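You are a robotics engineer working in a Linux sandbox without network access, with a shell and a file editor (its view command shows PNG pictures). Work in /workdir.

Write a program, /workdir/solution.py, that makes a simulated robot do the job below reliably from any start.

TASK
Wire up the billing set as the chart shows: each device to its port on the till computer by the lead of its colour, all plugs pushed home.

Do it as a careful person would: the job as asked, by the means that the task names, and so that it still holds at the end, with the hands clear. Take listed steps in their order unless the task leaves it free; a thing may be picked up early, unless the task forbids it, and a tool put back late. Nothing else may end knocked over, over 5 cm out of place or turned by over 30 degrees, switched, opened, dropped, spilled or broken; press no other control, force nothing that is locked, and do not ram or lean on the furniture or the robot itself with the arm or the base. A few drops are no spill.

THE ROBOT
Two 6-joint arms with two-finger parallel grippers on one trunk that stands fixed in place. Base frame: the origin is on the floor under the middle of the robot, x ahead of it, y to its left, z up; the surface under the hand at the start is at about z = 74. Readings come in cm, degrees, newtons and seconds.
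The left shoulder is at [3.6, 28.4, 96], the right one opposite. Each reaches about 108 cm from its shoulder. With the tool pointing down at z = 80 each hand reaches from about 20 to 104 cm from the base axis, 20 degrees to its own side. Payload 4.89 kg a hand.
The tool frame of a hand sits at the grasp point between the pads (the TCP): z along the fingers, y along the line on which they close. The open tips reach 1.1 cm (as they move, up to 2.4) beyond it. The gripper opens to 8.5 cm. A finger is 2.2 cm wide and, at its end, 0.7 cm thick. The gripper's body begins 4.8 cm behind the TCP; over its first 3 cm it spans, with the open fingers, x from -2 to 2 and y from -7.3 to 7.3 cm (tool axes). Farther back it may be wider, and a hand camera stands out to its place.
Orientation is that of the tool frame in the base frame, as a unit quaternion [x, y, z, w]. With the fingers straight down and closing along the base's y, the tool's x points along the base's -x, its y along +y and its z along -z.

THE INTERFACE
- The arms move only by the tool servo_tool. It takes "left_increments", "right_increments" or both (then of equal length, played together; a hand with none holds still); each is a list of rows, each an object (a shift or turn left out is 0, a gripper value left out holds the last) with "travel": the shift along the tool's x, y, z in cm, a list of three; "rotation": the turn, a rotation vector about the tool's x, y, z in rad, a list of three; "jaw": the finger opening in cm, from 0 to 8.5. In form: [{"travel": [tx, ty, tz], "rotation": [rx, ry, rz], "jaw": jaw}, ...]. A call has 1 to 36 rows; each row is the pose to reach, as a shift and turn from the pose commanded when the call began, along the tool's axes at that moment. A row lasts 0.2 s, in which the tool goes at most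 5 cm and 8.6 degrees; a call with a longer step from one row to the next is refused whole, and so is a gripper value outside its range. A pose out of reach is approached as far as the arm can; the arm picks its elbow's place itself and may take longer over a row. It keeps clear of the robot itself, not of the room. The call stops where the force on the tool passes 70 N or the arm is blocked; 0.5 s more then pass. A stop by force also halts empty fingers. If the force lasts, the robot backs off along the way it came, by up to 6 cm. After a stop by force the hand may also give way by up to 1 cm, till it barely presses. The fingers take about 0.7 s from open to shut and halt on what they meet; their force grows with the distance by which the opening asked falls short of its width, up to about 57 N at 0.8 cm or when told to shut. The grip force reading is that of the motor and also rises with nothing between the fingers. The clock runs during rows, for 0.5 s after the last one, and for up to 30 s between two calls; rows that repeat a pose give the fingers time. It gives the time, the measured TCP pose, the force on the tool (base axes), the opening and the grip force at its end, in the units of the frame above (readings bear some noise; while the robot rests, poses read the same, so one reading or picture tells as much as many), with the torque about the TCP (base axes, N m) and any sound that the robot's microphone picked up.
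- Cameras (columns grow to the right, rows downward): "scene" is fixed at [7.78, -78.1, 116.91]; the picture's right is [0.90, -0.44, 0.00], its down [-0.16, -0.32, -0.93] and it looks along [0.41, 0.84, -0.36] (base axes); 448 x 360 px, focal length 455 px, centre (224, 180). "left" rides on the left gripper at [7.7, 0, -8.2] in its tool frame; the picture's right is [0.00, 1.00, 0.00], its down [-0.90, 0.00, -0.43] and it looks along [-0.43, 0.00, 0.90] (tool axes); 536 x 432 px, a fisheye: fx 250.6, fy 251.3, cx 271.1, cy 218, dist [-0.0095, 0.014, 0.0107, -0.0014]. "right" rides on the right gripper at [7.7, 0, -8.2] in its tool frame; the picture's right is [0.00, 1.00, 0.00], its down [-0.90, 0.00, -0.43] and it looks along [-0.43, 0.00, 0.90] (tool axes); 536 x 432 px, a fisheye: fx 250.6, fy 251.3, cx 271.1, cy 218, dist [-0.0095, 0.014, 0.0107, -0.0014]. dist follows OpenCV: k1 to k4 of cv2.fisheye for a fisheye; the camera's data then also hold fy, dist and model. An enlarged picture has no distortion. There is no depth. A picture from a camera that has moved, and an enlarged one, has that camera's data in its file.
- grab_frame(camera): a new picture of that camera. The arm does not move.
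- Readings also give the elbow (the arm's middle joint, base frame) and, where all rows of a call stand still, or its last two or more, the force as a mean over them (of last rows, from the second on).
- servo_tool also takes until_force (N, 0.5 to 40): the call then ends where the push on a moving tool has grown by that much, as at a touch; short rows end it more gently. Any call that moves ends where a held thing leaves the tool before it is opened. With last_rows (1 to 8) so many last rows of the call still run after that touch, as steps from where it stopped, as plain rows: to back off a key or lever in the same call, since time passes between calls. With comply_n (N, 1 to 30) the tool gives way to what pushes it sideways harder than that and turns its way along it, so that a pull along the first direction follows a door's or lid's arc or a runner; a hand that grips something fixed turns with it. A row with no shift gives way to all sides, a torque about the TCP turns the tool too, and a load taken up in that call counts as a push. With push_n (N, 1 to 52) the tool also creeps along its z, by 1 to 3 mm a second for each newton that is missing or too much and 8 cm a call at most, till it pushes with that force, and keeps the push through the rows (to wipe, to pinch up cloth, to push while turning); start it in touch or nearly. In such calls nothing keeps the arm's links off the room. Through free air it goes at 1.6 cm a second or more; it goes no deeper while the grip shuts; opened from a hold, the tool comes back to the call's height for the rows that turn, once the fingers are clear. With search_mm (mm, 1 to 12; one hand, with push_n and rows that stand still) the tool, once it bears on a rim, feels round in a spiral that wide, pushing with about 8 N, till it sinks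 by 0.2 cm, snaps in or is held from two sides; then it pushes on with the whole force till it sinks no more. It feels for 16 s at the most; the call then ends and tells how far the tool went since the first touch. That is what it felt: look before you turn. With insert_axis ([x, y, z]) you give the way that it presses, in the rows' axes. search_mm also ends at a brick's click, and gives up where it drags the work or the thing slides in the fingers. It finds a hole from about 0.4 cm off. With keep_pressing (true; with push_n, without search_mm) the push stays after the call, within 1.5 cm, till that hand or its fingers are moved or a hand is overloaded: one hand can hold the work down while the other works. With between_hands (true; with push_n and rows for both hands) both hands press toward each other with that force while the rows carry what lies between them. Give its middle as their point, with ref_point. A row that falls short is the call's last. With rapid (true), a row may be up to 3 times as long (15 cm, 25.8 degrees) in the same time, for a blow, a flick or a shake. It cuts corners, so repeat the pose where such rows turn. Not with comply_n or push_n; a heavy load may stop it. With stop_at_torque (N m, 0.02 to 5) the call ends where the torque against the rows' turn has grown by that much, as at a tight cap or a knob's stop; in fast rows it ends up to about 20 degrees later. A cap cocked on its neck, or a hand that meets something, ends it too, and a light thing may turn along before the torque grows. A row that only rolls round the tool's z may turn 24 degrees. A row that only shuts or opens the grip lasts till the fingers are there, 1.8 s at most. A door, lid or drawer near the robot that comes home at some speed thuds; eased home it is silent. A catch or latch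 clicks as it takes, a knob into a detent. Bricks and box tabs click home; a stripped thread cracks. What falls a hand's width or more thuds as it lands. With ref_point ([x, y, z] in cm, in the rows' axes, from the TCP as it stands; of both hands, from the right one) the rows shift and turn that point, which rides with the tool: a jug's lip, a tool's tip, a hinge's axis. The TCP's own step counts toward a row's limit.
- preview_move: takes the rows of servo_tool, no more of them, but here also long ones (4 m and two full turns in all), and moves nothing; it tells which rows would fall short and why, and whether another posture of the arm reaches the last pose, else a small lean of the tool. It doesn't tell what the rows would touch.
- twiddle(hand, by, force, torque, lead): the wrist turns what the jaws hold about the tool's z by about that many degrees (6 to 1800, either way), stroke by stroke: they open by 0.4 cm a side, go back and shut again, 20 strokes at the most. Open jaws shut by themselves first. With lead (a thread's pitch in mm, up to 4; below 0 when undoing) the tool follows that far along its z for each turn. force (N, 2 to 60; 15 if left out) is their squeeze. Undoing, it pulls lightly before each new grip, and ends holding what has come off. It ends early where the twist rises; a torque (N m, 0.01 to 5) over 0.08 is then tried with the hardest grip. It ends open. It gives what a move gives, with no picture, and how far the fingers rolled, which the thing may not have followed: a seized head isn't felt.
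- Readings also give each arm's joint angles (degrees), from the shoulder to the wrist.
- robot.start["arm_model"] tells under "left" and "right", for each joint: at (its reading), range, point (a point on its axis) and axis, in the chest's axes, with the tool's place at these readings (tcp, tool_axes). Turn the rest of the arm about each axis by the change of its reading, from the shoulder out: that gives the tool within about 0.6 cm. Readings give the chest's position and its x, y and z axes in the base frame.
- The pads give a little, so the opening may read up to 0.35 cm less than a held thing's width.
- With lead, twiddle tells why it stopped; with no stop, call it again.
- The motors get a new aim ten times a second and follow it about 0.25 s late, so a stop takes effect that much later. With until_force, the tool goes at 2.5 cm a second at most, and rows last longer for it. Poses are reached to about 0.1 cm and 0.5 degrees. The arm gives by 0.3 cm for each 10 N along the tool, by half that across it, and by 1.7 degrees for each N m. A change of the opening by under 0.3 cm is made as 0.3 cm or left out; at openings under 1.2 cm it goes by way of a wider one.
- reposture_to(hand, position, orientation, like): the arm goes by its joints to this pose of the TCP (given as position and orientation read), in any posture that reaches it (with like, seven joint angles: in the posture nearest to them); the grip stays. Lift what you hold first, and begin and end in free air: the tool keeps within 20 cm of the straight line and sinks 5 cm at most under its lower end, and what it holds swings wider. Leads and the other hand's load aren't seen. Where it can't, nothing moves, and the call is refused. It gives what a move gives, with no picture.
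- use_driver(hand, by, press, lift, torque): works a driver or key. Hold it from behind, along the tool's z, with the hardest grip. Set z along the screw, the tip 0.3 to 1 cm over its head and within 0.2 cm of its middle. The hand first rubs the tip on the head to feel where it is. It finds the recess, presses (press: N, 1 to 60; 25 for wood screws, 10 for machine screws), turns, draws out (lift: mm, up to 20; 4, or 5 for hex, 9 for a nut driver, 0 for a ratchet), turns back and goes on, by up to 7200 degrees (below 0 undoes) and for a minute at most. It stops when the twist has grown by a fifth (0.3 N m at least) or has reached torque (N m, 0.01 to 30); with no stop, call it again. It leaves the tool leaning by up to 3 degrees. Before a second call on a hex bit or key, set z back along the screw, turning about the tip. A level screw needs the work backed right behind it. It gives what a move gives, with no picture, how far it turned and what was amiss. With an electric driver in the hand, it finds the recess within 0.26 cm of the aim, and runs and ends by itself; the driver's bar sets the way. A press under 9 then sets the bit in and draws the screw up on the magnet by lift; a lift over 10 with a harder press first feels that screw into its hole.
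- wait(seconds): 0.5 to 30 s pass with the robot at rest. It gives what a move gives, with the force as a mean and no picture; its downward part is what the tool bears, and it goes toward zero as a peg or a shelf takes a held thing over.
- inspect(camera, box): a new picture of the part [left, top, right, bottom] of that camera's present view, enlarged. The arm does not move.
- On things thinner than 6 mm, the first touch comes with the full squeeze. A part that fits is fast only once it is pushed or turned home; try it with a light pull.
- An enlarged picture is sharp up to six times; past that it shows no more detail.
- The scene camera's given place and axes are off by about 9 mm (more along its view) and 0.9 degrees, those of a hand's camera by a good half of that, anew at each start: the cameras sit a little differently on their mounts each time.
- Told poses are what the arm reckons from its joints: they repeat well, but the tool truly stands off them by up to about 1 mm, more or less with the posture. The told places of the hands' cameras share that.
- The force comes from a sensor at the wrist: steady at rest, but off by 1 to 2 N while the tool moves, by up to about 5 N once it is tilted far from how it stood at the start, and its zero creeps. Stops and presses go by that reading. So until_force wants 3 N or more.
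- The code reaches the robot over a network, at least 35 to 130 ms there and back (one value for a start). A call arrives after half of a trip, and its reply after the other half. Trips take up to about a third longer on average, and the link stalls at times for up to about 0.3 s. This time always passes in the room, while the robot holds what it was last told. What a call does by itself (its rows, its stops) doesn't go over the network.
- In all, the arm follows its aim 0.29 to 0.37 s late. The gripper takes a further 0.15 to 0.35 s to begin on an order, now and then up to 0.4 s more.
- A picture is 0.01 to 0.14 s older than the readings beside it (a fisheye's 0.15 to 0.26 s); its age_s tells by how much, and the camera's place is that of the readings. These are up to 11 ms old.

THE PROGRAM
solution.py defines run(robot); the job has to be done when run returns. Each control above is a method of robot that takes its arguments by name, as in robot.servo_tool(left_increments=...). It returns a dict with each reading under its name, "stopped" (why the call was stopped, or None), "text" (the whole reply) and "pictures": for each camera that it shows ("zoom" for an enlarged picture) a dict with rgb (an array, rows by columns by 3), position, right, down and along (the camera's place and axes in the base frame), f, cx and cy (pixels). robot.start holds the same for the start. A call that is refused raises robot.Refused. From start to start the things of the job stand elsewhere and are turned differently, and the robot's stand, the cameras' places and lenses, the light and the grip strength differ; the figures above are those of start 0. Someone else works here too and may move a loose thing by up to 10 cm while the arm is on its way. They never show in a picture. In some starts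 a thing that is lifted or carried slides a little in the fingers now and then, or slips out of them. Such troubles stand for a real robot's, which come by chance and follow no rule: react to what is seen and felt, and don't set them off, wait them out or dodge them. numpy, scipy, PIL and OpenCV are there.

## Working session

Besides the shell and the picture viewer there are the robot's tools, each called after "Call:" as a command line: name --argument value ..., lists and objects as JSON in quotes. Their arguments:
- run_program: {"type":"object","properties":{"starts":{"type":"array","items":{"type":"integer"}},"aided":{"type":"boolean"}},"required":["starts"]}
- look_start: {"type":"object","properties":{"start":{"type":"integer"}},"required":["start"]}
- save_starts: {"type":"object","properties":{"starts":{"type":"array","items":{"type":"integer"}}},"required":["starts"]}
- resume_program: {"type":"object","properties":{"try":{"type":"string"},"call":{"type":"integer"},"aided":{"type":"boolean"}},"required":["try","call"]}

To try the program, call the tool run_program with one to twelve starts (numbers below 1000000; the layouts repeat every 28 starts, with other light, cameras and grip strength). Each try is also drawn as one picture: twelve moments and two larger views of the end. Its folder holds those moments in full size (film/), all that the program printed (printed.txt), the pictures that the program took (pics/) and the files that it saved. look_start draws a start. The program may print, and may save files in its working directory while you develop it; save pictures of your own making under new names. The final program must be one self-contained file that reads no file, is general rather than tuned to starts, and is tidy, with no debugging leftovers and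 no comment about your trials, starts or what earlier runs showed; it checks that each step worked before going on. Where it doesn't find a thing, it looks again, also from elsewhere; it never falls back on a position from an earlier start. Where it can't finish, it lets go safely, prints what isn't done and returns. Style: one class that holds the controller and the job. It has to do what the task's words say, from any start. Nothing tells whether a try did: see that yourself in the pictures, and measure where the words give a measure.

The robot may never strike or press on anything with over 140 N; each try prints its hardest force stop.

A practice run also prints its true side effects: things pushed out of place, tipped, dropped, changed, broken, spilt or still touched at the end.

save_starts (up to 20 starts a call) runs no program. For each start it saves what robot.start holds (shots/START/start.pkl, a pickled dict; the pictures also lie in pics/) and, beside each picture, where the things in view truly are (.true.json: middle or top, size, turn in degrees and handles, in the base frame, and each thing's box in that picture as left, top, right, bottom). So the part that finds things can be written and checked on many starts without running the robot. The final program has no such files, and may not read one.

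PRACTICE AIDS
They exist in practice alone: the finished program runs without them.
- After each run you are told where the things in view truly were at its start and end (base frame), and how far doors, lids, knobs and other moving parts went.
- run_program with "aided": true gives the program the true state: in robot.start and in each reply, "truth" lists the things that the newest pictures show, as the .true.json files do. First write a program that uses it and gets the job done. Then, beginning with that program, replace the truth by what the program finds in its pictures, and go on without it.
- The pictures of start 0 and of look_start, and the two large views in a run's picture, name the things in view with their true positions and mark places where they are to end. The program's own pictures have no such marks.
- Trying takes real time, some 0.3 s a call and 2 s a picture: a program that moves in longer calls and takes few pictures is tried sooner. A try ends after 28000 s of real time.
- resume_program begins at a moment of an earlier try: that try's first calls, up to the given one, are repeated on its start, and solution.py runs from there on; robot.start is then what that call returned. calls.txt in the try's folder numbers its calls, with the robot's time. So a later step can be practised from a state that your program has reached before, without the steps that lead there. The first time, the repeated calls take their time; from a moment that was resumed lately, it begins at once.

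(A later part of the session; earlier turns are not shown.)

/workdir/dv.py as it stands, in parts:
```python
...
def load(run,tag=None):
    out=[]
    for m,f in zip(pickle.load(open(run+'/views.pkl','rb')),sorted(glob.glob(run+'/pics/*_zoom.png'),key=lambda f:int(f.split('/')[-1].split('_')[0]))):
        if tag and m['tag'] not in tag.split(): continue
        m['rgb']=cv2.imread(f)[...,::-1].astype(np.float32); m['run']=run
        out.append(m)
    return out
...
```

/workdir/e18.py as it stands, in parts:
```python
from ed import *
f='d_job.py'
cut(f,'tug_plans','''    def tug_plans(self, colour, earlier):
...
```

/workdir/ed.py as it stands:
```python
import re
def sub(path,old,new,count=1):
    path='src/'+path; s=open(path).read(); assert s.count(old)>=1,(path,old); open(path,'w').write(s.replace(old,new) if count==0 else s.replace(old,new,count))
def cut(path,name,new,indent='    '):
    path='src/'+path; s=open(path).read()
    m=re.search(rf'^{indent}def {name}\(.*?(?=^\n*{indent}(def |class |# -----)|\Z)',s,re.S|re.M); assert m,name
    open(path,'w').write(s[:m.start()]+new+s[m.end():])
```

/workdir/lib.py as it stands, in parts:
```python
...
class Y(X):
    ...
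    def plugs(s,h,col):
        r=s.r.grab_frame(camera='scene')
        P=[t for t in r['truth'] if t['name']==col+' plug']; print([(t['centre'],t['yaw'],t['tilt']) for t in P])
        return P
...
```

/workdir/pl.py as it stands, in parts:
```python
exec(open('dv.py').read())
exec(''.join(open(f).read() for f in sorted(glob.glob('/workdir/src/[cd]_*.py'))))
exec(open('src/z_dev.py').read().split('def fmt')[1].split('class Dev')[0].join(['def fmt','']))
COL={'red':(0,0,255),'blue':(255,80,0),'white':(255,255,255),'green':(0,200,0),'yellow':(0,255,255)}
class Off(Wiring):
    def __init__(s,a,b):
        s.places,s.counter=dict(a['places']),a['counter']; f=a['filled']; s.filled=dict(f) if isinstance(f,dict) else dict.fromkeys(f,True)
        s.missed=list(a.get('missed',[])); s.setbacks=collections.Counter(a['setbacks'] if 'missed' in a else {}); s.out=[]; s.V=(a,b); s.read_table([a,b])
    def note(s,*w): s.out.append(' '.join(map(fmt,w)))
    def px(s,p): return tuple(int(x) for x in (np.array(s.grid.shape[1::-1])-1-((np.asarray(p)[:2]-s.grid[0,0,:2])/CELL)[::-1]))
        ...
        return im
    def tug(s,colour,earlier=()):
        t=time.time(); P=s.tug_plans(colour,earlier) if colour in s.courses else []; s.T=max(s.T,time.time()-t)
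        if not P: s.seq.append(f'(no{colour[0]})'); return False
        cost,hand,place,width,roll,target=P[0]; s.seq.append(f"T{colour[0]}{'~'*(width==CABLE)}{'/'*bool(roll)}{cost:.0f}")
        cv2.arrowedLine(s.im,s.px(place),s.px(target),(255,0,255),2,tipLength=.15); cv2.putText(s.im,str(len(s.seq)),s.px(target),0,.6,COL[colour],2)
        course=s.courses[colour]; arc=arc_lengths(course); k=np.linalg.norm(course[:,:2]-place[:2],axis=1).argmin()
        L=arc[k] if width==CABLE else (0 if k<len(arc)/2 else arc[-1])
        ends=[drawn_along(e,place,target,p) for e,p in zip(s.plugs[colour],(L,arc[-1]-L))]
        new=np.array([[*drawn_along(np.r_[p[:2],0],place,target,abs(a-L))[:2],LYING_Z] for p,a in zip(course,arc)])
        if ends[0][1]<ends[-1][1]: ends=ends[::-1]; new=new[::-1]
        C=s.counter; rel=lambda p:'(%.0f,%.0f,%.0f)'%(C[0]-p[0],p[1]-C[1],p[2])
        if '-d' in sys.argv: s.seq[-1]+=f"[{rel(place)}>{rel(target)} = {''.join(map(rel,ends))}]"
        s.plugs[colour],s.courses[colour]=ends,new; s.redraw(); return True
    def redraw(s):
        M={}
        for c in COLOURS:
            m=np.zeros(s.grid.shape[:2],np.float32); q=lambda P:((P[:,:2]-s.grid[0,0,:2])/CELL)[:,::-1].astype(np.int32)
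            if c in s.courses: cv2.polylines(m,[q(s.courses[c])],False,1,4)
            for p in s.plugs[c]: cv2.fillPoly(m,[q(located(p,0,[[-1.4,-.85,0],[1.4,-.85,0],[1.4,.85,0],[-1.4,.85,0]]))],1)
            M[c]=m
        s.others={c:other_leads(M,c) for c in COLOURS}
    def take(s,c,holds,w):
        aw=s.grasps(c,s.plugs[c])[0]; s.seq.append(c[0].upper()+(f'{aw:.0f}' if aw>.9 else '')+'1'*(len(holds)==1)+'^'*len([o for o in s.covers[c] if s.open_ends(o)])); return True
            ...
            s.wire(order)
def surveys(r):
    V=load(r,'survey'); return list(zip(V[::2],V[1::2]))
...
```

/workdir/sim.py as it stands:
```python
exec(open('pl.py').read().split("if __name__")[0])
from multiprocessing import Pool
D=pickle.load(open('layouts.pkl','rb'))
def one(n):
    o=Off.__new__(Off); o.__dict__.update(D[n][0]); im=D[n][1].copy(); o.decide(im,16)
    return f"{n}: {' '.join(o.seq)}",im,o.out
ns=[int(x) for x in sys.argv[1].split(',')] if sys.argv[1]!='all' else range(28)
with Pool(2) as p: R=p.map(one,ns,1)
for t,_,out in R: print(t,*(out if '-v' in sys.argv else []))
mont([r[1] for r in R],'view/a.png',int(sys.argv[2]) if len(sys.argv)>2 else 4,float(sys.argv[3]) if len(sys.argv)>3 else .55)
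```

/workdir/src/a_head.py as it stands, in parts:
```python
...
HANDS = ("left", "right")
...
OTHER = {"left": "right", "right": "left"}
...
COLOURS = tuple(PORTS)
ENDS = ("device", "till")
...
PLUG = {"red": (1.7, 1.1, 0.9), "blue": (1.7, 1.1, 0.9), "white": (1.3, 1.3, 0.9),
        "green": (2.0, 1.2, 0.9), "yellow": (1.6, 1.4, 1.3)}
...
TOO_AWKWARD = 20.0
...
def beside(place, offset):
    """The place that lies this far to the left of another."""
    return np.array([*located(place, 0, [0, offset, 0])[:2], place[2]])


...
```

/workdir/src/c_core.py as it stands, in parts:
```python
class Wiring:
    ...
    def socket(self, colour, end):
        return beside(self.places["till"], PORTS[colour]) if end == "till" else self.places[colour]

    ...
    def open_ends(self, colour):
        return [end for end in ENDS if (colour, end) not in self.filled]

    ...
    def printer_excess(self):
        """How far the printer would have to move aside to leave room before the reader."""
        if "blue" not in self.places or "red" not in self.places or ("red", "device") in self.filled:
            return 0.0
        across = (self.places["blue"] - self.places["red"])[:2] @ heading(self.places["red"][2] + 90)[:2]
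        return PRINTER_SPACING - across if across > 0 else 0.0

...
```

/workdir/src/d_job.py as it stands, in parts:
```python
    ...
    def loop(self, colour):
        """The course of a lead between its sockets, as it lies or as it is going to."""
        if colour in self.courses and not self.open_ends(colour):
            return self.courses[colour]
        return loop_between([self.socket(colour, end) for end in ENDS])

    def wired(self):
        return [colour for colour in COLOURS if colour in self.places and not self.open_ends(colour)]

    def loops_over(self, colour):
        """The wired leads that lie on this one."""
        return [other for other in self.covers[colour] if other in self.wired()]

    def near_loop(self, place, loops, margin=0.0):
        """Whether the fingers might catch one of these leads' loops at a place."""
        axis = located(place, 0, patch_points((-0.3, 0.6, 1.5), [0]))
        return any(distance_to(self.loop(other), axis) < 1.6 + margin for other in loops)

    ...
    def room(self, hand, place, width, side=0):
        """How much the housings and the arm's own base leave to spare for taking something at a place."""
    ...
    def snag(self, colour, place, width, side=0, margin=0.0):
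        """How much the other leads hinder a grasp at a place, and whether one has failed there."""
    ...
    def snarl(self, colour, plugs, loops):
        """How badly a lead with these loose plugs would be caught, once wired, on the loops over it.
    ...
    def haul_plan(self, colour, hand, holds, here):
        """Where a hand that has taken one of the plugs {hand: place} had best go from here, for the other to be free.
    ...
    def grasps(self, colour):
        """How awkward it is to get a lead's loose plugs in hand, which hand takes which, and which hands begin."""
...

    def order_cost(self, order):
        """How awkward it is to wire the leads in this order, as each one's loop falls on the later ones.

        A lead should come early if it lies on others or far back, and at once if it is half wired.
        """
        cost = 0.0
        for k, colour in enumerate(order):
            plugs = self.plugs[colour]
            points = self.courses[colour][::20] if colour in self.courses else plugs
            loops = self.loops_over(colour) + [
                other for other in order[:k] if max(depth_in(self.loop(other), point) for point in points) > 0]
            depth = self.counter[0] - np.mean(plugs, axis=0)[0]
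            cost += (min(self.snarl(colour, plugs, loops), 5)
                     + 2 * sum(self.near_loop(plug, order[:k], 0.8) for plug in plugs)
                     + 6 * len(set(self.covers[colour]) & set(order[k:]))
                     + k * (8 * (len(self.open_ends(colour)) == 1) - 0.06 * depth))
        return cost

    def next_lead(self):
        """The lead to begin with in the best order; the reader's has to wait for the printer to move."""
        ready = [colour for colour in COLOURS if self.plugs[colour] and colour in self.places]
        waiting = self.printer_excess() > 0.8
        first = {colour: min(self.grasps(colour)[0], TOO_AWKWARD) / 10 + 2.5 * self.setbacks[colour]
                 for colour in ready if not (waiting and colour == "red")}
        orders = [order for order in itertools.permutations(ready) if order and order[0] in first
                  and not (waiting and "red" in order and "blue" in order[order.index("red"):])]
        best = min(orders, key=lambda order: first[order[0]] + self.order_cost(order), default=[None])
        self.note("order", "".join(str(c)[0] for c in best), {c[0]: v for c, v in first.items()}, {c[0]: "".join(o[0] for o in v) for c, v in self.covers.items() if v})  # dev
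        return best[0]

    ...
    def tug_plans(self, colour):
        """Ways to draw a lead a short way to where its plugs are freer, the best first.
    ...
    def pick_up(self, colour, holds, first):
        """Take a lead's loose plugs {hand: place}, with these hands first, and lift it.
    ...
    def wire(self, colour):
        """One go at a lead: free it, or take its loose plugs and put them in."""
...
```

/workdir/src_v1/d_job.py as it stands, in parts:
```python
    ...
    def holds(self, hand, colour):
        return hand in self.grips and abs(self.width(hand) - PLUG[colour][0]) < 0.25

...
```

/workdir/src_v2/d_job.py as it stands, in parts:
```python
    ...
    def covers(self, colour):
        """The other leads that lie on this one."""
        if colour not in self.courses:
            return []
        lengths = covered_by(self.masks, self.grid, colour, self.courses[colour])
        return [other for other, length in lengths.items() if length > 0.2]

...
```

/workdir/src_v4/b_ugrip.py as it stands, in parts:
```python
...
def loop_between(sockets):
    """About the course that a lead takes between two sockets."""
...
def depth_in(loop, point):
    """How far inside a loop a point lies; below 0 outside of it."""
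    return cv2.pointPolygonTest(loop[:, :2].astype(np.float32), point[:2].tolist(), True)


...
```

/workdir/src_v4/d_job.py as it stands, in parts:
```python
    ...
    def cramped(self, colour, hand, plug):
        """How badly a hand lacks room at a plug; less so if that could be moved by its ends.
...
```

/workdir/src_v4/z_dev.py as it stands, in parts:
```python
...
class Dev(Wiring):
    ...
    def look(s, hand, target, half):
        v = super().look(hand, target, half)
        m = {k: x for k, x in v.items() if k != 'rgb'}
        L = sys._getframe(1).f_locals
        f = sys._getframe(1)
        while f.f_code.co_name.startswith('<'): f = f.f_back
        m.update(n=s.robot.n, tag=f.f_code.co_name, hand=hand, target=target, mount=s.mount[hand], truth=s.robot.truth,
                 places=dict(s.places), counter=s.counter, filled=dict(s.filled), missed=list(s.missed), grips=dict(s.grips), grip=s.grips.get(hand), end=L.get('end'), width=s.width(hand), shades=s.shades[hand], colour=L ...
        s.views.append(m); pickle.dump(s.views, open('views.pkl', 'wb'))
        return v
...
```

```bash
cd /workdir && python3 - <<'E'
import sys; sys.path.insert(0,'/workdir')
from ed import *
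sub('z_dev.py',"while f.f_code.co_name.startswith('<'): f = f.f_back","while f.f_code.co_name.startswith('<') or f.f_code.co_name == 'look_down': f = f.f_back")
s=open('pl.py').read()
s=s.replace("def tug(s,colour,earlier=()):","def tug(s,colour):").replace("s.tug_plans(colour,earlier)","s.tug_plans(colour)")
s=s.replace("s.out=[]; s.V=(a,b);","s.out=[]; s.V=(a,b); s.others={}; s.plugs={};")
a=s.index("    def take(s,c,holds,w):"); b=s.index("def surveys(r)")
s=s[:a]+'''    def pick_up(s,c,holds,first):
        aw=s.grasps(c)[0]; t=c[0].upper()+(f'{aw:.0f}' if aw>.9 else '')+'^'*len([o for o in s.covers[c] if s.open_ends(o)])
        if len(first)<len(holds):
            cost,spot,h,far=s.haul_plan(c,first[0],holds,holds[first[0]]); C=s.counter; rel=lambda p:'%.0f,%.0f'%(C[0]-p[0],p[1]-C[1])
            t+=f'[{first[0][0]} stay]' if spot is None else f'[{first[0][0]} {rel(spot)} h{h} pull{np.linalg.norm((far-holds[OTHER[first[0]]])[:2]):.0f}>{rel(far)}]'
            if spot is not None: cv2.arrowedLine(s.im,s.px(holds[first[0]]),s.px(spot),COL[c],2,tipLength=.15); cv2.arrowedLine(s.im,s.px(holds[OTHER[first[0]]]),s.px(far),COL[c],2,tipLength=.15)
            holds[OTHER[first[0]]]=far
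        sn=s.snarl(c,list(holds.values()),s.loops_over(c)); s.seq.append(t+(f'~{sn:.1f}' if sn else ''))
        for o in COLOURS:
            if o!=c and s.open_ends(o) and s.plugs[o]:
                over=max(depth_in(s.loop(c),p) for p in s.courses[o][::10])>0
                s.covers[o]=[x for x in s.covers[o] if x!=c]+[c]*over
        l=loop_between([s.socket(c,e) for e in ENDS]); s.courses[c]=np.c_[l,0*l[:,0]]
        for e in ENDS: s.filled[c,e]=True
        s.plugs[c]=[]; s.redraw()
        if c=='blue': s.places[c]=beside(s.places[c],max(s.printer_excess(),0))
    def decide(s,im,rounds):
        s.im,s.seq,s.grips,s.T=im,[],{},0
        for _ in range(rounds):
            t=time.time(); c=s.next_lead(); s.T=max(s.T,time.time()-t)
            if not c: break
            s.wire(c)
'''+s[b:]
open('pl.py','w').write(s)
s=open('sim.py').read().replace("""{' '.join(o.seq)}\"""","""{' '.join(o.seq)} ({o.T:.0f}s)\"""")
open('sim.py','w').write(s)
E
time python3 sim.py all 6 .4
```

```text
0: G B W3~2.8 R Y5[r 20,-25 h30 pull14>20,5] (1s)
1: G B W7[r 8,-28 h5 pull10>15,13]~2.8 R3[l 23,16 h12 pull5>23,-25] Y3[r 17,-16 h5 pull5>23,26] (1s)
2: W1 B7[l 26,25 h24 pull10>8,-5]~1.8 G7[l 14,22 h5 pull5>3,-19]~3.6 Y R (1s)
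3: G W Y Tb~14 B5[r 11,-19 h5 pull5>13,23] R4[l 20,16 h21 pull11>24,-21] (12s)
4: Y1 Tg~5 G3[l 17,28 h5 pull1>26,-13] W Tb~14 B5[r 11,-16 h5 pull5>18,25] R (13s)
5: G4[l 8,16 h5 pull5>7,-26] W Y4~3.6 Tb/19 Tb~21 Tb~10 B4[r 11,-16 h5 pull0>11,25] R5[l 14,25 h5 pull13>23,-16] (15s)
6: G4[r 8,-25 h21 pull8>6,12] B10[l 11,31 h30 pull19>6,1] W3~2.8 Y R (1s)
7: G B5[l 14,31 h30 pull17>14,1] W3~2.8 R1 Y3[r 23,-19 h5 pull5>25,23] (1s)
8: Y3[r 8,-22 h12 pull5>4,18] G6^[r 23,-37 h5 pull12>6,2] W Tb~18 Tb~12 B4[r 11,-16 h5 pull0>11,25] R (17s)
9: G B5[l 14,22 h5 pull2>4,-19] W3~2.8 Y R (1s)
10: B G6[r 20,-34 h24 pull19>7,-2] W3~2.8 R3[r 23,-31 h5 pull6>25,11] Y7[r 26,-31 h24 pull23>21,4] (1s)
11: G1^^ Tb~16 B6[l 11,31 h30 pull13>17,2] W5[l 11,22 h5 pull1>14,-20]~2.8 Y7[r 26,-31 h24 pull23>20,3] R (6s)
12: B1 G6[l 14,22 h5 pull5>5,-19]~2.6 Y9[r 17,-37 h17 pull20>18,2] W4~3.8 R3[l 23,16 h12 pull6>24,-25] (1s)
13: B G5[r 11,-31 h30 pull17>9,-1] Y3[r 26,-34 h12 pull8>21,6] R Tw~26 Tw~21 W14[r 26,-37 h17 pull24>14,0]~4.0 (3s)
14: G W Tb~12 Y Tb~13 B5[r 20,-16 h5 pull5>11,25] R (12s)
15: B6[r 23,-16 h27 pull17>10,14] G3~2.6 W3~2.8 R Y10[r 23,-37 h17 pull25>17,1] (1s)
16: G4[l 20,16 h5 pull7>5,-23] B W3~2.8 Y R3[l 23,19 h12 pull6>26,-22] (1s)
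17: W1 Tb/7 B2~1.8 G7[l 8,19 h5 pull7>12,-23]~3.6 R1 Y3[r 17,-19 h5 pull5>23,23] (2s)
18: G Tb/5 B W3~2.8 Y R (1s)
19: G1 W1 Y Tb~21 Tb~10 B5[r 20,-19 h5 pull5>9,22] R4[l 20,25 h17 pull8>26,-13] (16s)
20: W B2~1.8 G4~3.6 Y R2[r 26,-22 h5 pull1>28,18] (1s)
21: G B W5[r 17,-34 h21 pull15>18,3] Y R (1s)
22: G1 B6[l 14,31 h5 pull7>7,-10]~2.6 W3~2.8 Y R (0s)
23: G W1 Y Tb~22 B6[r 20,-19 h5 pull9>9,22] R (8s)
24: W3[r 11,-28 h12 pull7>16,12] B3~1.8 G7[l 8,25 h5 pull6>3,-17]~3.6 R5[r 14,-31 h24 pull13>18,4] Y3[r 17,-19 h12 pull5>23,21] (1s)
25: G3[l 8,19 h5 pull5>8,-23] B3[l 14,22 h5 pull5>13,-20] Y W4~3.8 R (1s)
26: G B W3~2.8 Y R (1s)
27: G3[r 8,-25 h5 pull6>5,17] B1 W3~2.8 R7[r 8,-16 h27 pull9>15,16]~1.8 Y4[r 23,-31 h21 pull10>21,6] (2s)
real	2m32.196s
user	4m45.265s
sys	0m0.690s
```

```bash
cd /workdir && cat > t22.py <<'E'
exec(open('pl.py').read().split("if __name__")[0])
D=pickle.load(open('layouts.pkl','rb'))
for n in range(28):
    o=Off.__new__(Off); o.__dict__.update(D[n][0]); C=o.counter; out=[]
    for c in COLOURS:
        for h,p in zip(HANDS,o.plugs[c]):
            r=o.room(h,p,PLUG[c][0]); s=o.snag(c,p,PLUG[c][0])
            if r<0 or s>5: out.append(f"{c[0]}{h[0]}({C[0]-p[0]:.0f},{p[1]-C[1]:.0f},{p[2]:.0f}) {r:.1f}"+('S' if s>5 else ''))
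    print(n,f'C{C[0]:.0f},{C[1]:.0f}',' '.join(out),{c[0]:''.join(x[0] for x in v) for c,v in o.covers.items() if v})
E
python3 t22.py
```

```text
0 C51,0  {'b': 'g'}
1 C51,0 rr(22,-30,-89) -0.0 yl(24,30,98) -0.4 {}
2 C57,5 br(3,-13,-84) -0.2 gr(2,-23,-81) -1.8 {}
3 C51,-5 rr(24,-31,-92) -2.3 {'b': 'g'}
4 C56,5 br(1,-10,-69) -2.9 gl(7,23,86) -1.1 gr(26,-14,-158) -5.0 {'r': 'y', 'b': 'g', 'w': 'g', 'g': 'y'}
5 C51,-10 rr(25,-29,-95) -3.0 bl(6,25,91) -2.8 gr(7,-31,-87) -0.7 {'y': 'w'}
6 C51,0 gl(6,20,102) -1.5 {'b': 'g', 'w': 'g'}
7 C51,0 yl(25,28,94) -0.4 {}
8 C56,-5 gl(3,13,83) -0.1 yl(4,23,86) -2.5 {'b': 'y', 'g': 'b'}
9 C52,0 br(4,-20,-81) -0.1 {'b': 'g'}
10 C51,10 rl(26,17,93) -0.1 gl(0,17,85) -1.7 {}
11 C61,10 bl(7,29,84) -2.2 br(19,-12,-132) -5.0 wr(14,-21,-127) -5.0 {'r': 'wy', 'b': 'g', 'w': 'bg', 'g': 'bw'}
12 C51,0 rr(24,-31,-90) -0.8 gl(7,20,94) -0.6 gr(4,-24,-86) -0.0 {'w': 'y', 'g': 'b'}
13 C61,5 wl(4,27,72) -3.4 {'w': 'bg', 'g': 'b'}
14 C51,0 bl(9,31,77) -0.1 br(1,-11,-79) -2.3 {'b': 'g'}
15 C61,-5 bl(4,30,87) -3.3 {}
16 C51,0 rr(26,-27,-95) -0.2 gr(4,-31,-84) -0.9 {}
17 C57,10 bl(4,24,88) -3.4 br(4,-21,-90) -0.2 yl(24,28,93) -0.0 {'g': 'w', 'y': 'r'}
18 C56,-5 bl(5,24,103) -2.9 br(2,-20,-87) -0.1 {}
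19 C51,-10 rr(27,-22,-91) -2.2 bl(7,26,94) -0.5 {}
20 C51,0 rl(28,18,112) -5.0 {}
21 C61,5  {}
22 C61,-5  {'b': 'g'}
23 C51,0 bl(7,30,91) -1.0 {'b': 'g'}
24 C56,10 wl(16,20,91) 4.6S gl(5,22,94) -0.8 gr(2,-22,-85) -0.9 yl(24,26,96) -0.2 {'y': 'r'}
25 C51,0 br(13,-25,-91) 3.3S wr(16,-28,-91) 3.4S gr(8,-28,-93) -0.3 {}
26 C55,0  {}
27 C56,5 gl(5,23,89) -1.9 {'y': 'r'}
```

```bash
cd /workdir && python3 - <<'E'
import sys; sys.path.insert(0,'/workdir')
from ed import *
cut('d_job.py','order_cost','''    def order_cost(self, order, cramped):
        """How awkward it is to wire the leads in this order, as each one's loop falls on the later ones.

        A lead should come early if it lies on others, far back or cramped, and at once if it is half wired.
        """
        cost = 0.0
        for k, colour in enumerate(order):
            plugs = self.plugs[colour]
            points = self.courses[colour][::20] if colour in self.courses else plugs
            loops = self.loops_over(colour) + [
                other for other in order[:k] if max(depth_in(self.loop(other), point) for point in points) > 0]
            depth = self.counter[0] - np.mean(plugs, axis=0)[0]
            cost += (min(self.snarl(colour, plugs, loops), 4) + len(loops) * (0.5 + 1.5 * cramped[colour])
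                     + 2 * sum(self.near_loop(plug, order[:k], 0.8) for plug in plugs)
                     + 8 * len(set(self.covers[colour]) & set(order[k:]))
                     + k * (10 * (len(self.open_ends(colour)) == 1) - 0.15 * depth))
        return cost
''')
sub('d_job.py','''        orders = [order for order in itertools.permutations(ready)''','''        cramped = {colour: any(max(self.room(hand, plug, PLUG[colour][0]) for hand in HANDS) < 0
                               for plug in self.plugs[colour]) for colour in ready}
        orders = [order for order in itertools.permutations(ready)''')
sub('d_job.py','self.order_cost(order), default','self.order_cost(order, cramped), default')
E
time python3 sim.py all 6 .4
```

```text
0: G B W3~2.8 Y4[r 23,-28 h24 pull12>20,7] R (1s)
1: G B W7[r 8,-28 h5 pull10>15,13]~2.8 Y4[r 17,-16 h5 pull5>23,26] R3[l 23,16 h12 pull5>23,-25] (1s)
2: B5[l 26,25 h24 pull10>8,-5] G6[l 14,22 h5 pull5>3,-19]~2.6 W4[r 11,-31 h27 pull13>16,1] Y R (1s)
3: G W B10[l 20,31 h5 pull6>5,-8]~3.6 Y R4[l 20,16 h21 pull11>24,-21] (0s)
4: Y1 Tg~5 G3[l 17,28 h5 pull1>26,-13] W Tb~14 B5[r 11,-16 h5 pull5>18,25] R (14s)
5: G4[l 8,16 h5 pull5>7,-26] B4[r 14,-22 h5 pull6>6,19] W6[r 17,-22 h5 pull6>14,20]~2.8 Y13[r 8,-28 h5 pull10>17,13]~5.4 R5[l 14,25 h5 pull13>23,-16] (1s)
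6: G4[r 8,-25 h21 pull8>6,12] B10[l 11,31 h30 pull19>6,1] W3~2.8 Y R (1s)
7: G B5[l 14,31 h30 pull17>14,1] W3~2.8 R1 Y3[r 23,-19 h5 pull5>25,23] (1s)
8: Y3[r 8,-22 h12 pull5>4,18] B5[l 17,31 h24 pull16>9,-3] G8[r 23,-37 h17 pull15>8,-1] W7[r 17,-37 h17 pull14>18,2] R (1s)
9: G B5[l 14,22 h5 pull2>4,-19] W3~2.8 Y R (1s)
10: B G6[r 20,-34 h24 pull19>7,-2] W3~2.8 Y7[r 26,-31 h24 pull23>21,4] R3[r 23,-31 h5 pull6>25,11] (1s)
11: G1^^ Tb~16 B6[l 11,31 h30 pull13>17,2] W5[l 11,22 h5 pull1>14,-20]~2.8 Y7[r 26,-31 h24 pull23>20,3] R (6s)
12: B1 G6[l 14,22 h5 pull5>5,-19]~2.6 Y9[r 17,-37 h17 pull20>18,2] W4~3.8 R3[l 23,16 h12 pull6>24,-25] (1s)
13: B G5[r 11,-31 h30 pull17>9,-1] Tw~13 W8[l 11,31 h12 pull6>16,-9]~2.8 Y3[r 26,-34 h12 pull8>21,6] R (6s)
14: G W Tb~12 Tb~14 Y B5[r 20,-16 h5 pull5>11,25] R (11s)
15: B6[r 23,-16 h27 pull17>10,14] G3~2.6 W3~2.8 Y8[r 17,-22 h5 pull7>14,20]~4.4 R (1s)
16: G4[l 20,16 h5 pull7>5,-23] B W3~2.8 Y R3[l 23,19 h12 pull6>26,-22] (1s)
17: W1 Tb/7 B2~1.8 G7[l 8,19 h5 pull7>12,-23]~3.6 R1 Y3[r 17,-19 h5 pull5>23,23] (3s)
18: G Tb/5 B W3~2.8 Y R (1s)
19: B6[r 8,-25 h24 pull16>7,10] G3~2.6 W4~2.8 Y9[r 8,-22 h5 pull6>15,20]~4.4 R4[l 20,25 h17 pull8>26,-13] (1s)
20: G W B7[l 11,31 h5 pull6>10,-11]~3.6 Y R2[r 26,-22 h5 pull1>28,18] (0s)
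21: G B W5[r 17,-34 h21 pull15>18,3] Y R (1s)
22: G1 W B7[l 14,31 h5 pull7>7,-10]~3.6 Y R (0s)
23: G W1 Y Tb~22 B6[r 20,-19 h5 pull9>9,22] R (8s)
24: Tg/5 G W4[r 17,-31 h5 pull8>16,11] B7[l 17,31 h5 pull6>6,-10]~3.6 R5[r 14,-31 h24 pull13>18,4] Y3[r 17,-19 h12 pull5>23,21] (3s)
25: G3[l 8,19 h5 pull5>8,-23] B3[l 14,22 h5 pull5>13,-20] Y W4~3.8 R (1s)
26: G B W3~2.8 Y R (1s)
27: G3[r 8,-25 h5 pull6>5,17] B1 W3~2.8 R7[r 8,-16 h27 pull9>15,16]~1.8 Y4[r 23,-31 h21 pull10>21,6] (2s)
real	1m47.060s
user	3m17.180s
sys	0m0.726s
```

```bash
cd /workdir && python3 - <<'E'
import sys; sys.path.insert(0,'/workdir')
from ed import *
sub('d_job.py','(0.5 + 1.5 * cramped[colour])','(0.5 + 2.5 * cramped[colour])')
sub('d_job.py','''        first = {colour: min(self.grasps(colour)[0], TOO_AWKWARD) / 10 + 2.5 * self.setbacks[colour]
                 for colour in ready if not (waiting and colour == "red")}
''','')
sub('d_job.py','''if order and order[0] in first
                  and not (waiting and "red" in order and "blue" in order[order.index("red"):])]''','''if order
                  and not (waiting and "red" in order and (order[0] == "red" or "blue" in order[order.index("red"):]))]''')
sub('d_job.py','first[order[0]] + self.order_cost','3 * self.setbacks[order[0]] + self.order_cost')
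sub('d_job.py',"{c[0]: v for c, v in first.items()}, ","")
E
time python3 sim.py all 6 .4 | sed -E 's/\[([lr]) [^]]*pull([0-9]+)[^]]*\]/[\1\2]/g'
```

```text
0: G B W3~2.8 Y4[r12] R (0s)
1: G B W7[r10]~2.8 Y4[r5] R3[l5] (0s)
2: B5[l10] G6[l5]~2.6 W4[r13] Y R (0s)
3: G W B10[l6]~3.6 Y R4[l11] (0s)
4: Y1 Tg~5 G3[l1] W Tb~14 B5[r5] R (14s)
5: G4[l5] B4[r6] W6[r6]~2.8 Y13[r10]~5.4 R5[l13] (0s)
6: G4[r8] B10[l19] W3~2.8 Y R (0s)
7: G B5[l17] W3~2.8 R1 Y3[r5] (0s)
8: Y3[r5] B5[l16] G8[r15] W7[r14] R (0s)
9: G B5[l2] W3~2.8 Y R (0s)
10: G8[r26] W Y Tb~14 B6[r6] R3[r6] (12s)
11: Tb~10 G^^ B6[l13] W5[l1]~2.8 Y7[r23] R (3s)
12: B1 G6[l5]~2.6 Y9[r20] W4~3.8 R3[l6] (0s)
13: B G5[r17] Tw~13 W8[l6]~2.8 Y3[r8] R (7s)
14: G Tb~12 B5[l14] W3~2.8 Y R (9s)
15: B6[r17] G3~2.6 W3~2.8 Y8[r7]~4.4 R (0s)
16: G4[l7] B W3~2.8 Y R3[l6] (0s)
17: Tb/6 W1 B2~1.8 G7[l7]~3.6 R1 Y3[r5] (2s)
18: Tb/6 B G3~2.6 W3~2.8 Y R (1s)
19: B6[r16] G3~2.6 W4~2.8 Y9[r6]~4.4 R4[l8] (0s)
20: G W B7[l6]~3.6 Y R2[r1] (0s)
21: G B W5[r15] Y R (0s)
22: G1 B6[l7]~2.6 W3~2.8 Y R (0s)
23: G W1 Y Tb~22 B6[r9] R (8s)
24: Tg/5 B3[l6] G3~2.6 W7[r17] R5[r13] Y3[r5] (3s)
25: G3[l5] B3[l5] W3~2.8 Y6[l19] R (0s)
26: G B W3~2.8 Y R (0s)
27: G3[r6] B1 W3~2.8 R7[r9]~1.8 Y4[r10] (0s)
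real	1m18.629s
user	2m26.966s
sys	0m0.650s
```

```bash
cd /workdir && cat > t23.py <<'E'
exec(open('pl.py').read().split("if __name__")[0])
D=pickle.load(open('layouts.pkl','rb'))
for n,k in ((23,1),(3,1),(10,0),(4,3)):
    o=Off.__new__(Off); o.__dict__.update(D[n][0]); o.decide(D[n][1].copy(),k); print(n,o.seq)
    ready=[c for c in COLOURS if o.plugs[c]]
    cr={c: any(max(o.room(h,p,PLUG[c][0]) for h in HANDS)<0 for p in o.plugs[c]) for c in ready}
    print(cr,{c:[np.round([o.counter[0]-p[0],p[1]-o.counter[1]]) for p in o.plugs[c]] for c in ready})
    R=sorted((o.order_cost(p,cr),''.join(c[0] for c in p),p) for p in itertools.permutations(ready))
    for sel in (R[0],next(r for r in R if r[1][0]=='b')):
        p=sel[2]; print(sel[1],[round(o.order_cost(p[:i+1],cr),1) for i in range(len(p))])
E
python3 t23.py
```

```text
23 ['G']
{'red': False, 'blue': True, 'white': False, 'yellow': False} {'red': [array([23., 18.]), array([ 19., -26.])], 'blue': [array([ 7., 30.]), array([  4., -14.])], 'white': [array([13., 16.]), array([ 13., -28.])], 'yellow': [array([14., 26.]), array([ 19., -18.])]}
wybr [np.float64(0.5), np.float64(-1.4), np.float64(9.8), np.float64(0.2)]
bwyr [np.float64(7.0), np.float64(8.8), np.float64(10.9), np.float64(1.3)]
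3 ['G']
{'red': False, 'blue': False, 'white': False, 'yellow': False} {'red': [array([25., 13.]), array([ 24., -31.])], 'blue': [array([13., 28.]), array([  3., -14.])], 'white': [array([15., 18.]), array([ 13., -27.])], 'yellow': [array([20., 27.]), array([ 21., -17.])]}
wbyr [np.float64(0.5), np.float64(4.3), np.float64(-1.9), np.float64(-13.0)]
bwyr [np.float64(4.5), np.float64(6.2), np.float64(-0.0), np.float64(-11.1)]
10 []
{'red': False, 'blue': False, 'white': False, 'green': True, 'yellow': False} {'red': [array([26., 17.]), array([ 24., -27.])], 'blue': [array([13., 29.]), array([  6., -14.])], 'white': [array([15., 18.]), array([ 12., -26.])], 'green': [array([ 0., 17.]), array([  5., -27.])], 'yellow': [array([17., 26.]), array([ 22., -18.])]}
gwybr [np.float64(0.0), np.float64(-1.5), np.float64(-7.5), np.float64(-4.2), np.float64(-19.0)]
bgwyr [np.float64(0.0), np.float64(2.6), np.float64(2.3), np.float64(-4.1), np.float64(-19.0)]
4 ['Y1', 'Tg~5', 'G3[l 17,28 h5 pull1>26,-13]']
{'red': False, 'blue': True, 'white': False} {'red': [array([26., 13.]), array([ 22., -31.])], 'blue': [array([19., 30.]), array([  1., -10.])], 'white': [array([19., 16.]), array([ 17., -29.])]}
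wbr [np.float64(1.0), np.float64(12.5), np.float64(5.3)]
bwr [np.float64(10.0), np.float64(14.6), np.float64(7.5)]
```

```bash
cd /workdir && python3 - <<'E'
import sys; sys.path.insert(0,'/workdir')
from ed import *
sub('d_job.py','min(self.snarl(colour, plugs, loops), 4) + len(loops)','min(self.snarl(colour, plugs, loops) / 2, 4) + len(loops)')
E
python3 sim.py all 6 .4 | sed -E 's/\[([lr]) [^]]*pull([0-9]+)[^]]*\]/[\1\2]/g; s/ \([0-9]+s\)//' | paste -sd'|' ; ./mk.sh
```

```text
0: G B W3~2.8 Y4[r12] R|1: G B W7[r10]~2.8 Y4[r5] R3[l5]|2: B5[l10] G6[l5]~2.6 W4[r13] Y R|3: G W B10[l6]~3.6 Y R4[l11]|4: Tg~5 B5^[l11] Y1 G6[l1]~2.6 W6[r12] R|5: G4[l5] B4[r6] W6[r6]~2.8 Y13[r10]~5.4 R5[l13]|6: G4[r8] B10[l19] W3~2.8 Y R|7: G B5[l17] W3~2.8 R1 Y3[r5]|8: Y3[r5] B5[l16] G8[r15] W7[r14] R|9: G B5[l2] W3~2.8 Y R|10: B G6[r19] W3~2.8 Y7[r23] R3[r6]|11: Tb~10 G^^ B6[l13] W5[l1]~2.8 Y7[r23] R|12: B1 G6[l5]~2.6 Y9[r20] W4~3.8 R3[l6]|13: B G5[r17] Tw~13 W8[l6]~2.8 Y3[r8] R|14: G Tb~12 B5[l14] W3~2.8 Y R|15: B6[r17] G3~2.6 W3~2.8 Y8[r7]~4.4 R|16: G4[l7] B W3~2.8 Y R3[l6]|17: Tb/6 W1 B2~1.8 G7[l7]~3.6 R1 Y3[r5]|18: Tb/6 B G3~2.6 W3~2.8 Y R|19: B6[r16] G3~2.6 W4~2.8 Y9[r6]~4.4 R4[l8]|20: G B6[l6]~2.6 W3~2.8 Y R2[r1]|21: B G3~2.6 W5[r15] Y R|22: G1 B6[l7]~2.6 W3~2.8 Y R|23: G Y Tb~18 W3[r5] Tb~13 B6[r9] R|24: Tg/5 B3[l6] G3~2.6 W7[r17] R5[r13] Y3[r5]|25: G3[l5] B3[l5] Y W4~3.8 R|26: B1 G3~2.6 W3~2.8 Y R|27: G3[r6] B1 W3~2.8 R7[r9]~1.8 Y4[r10]
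```

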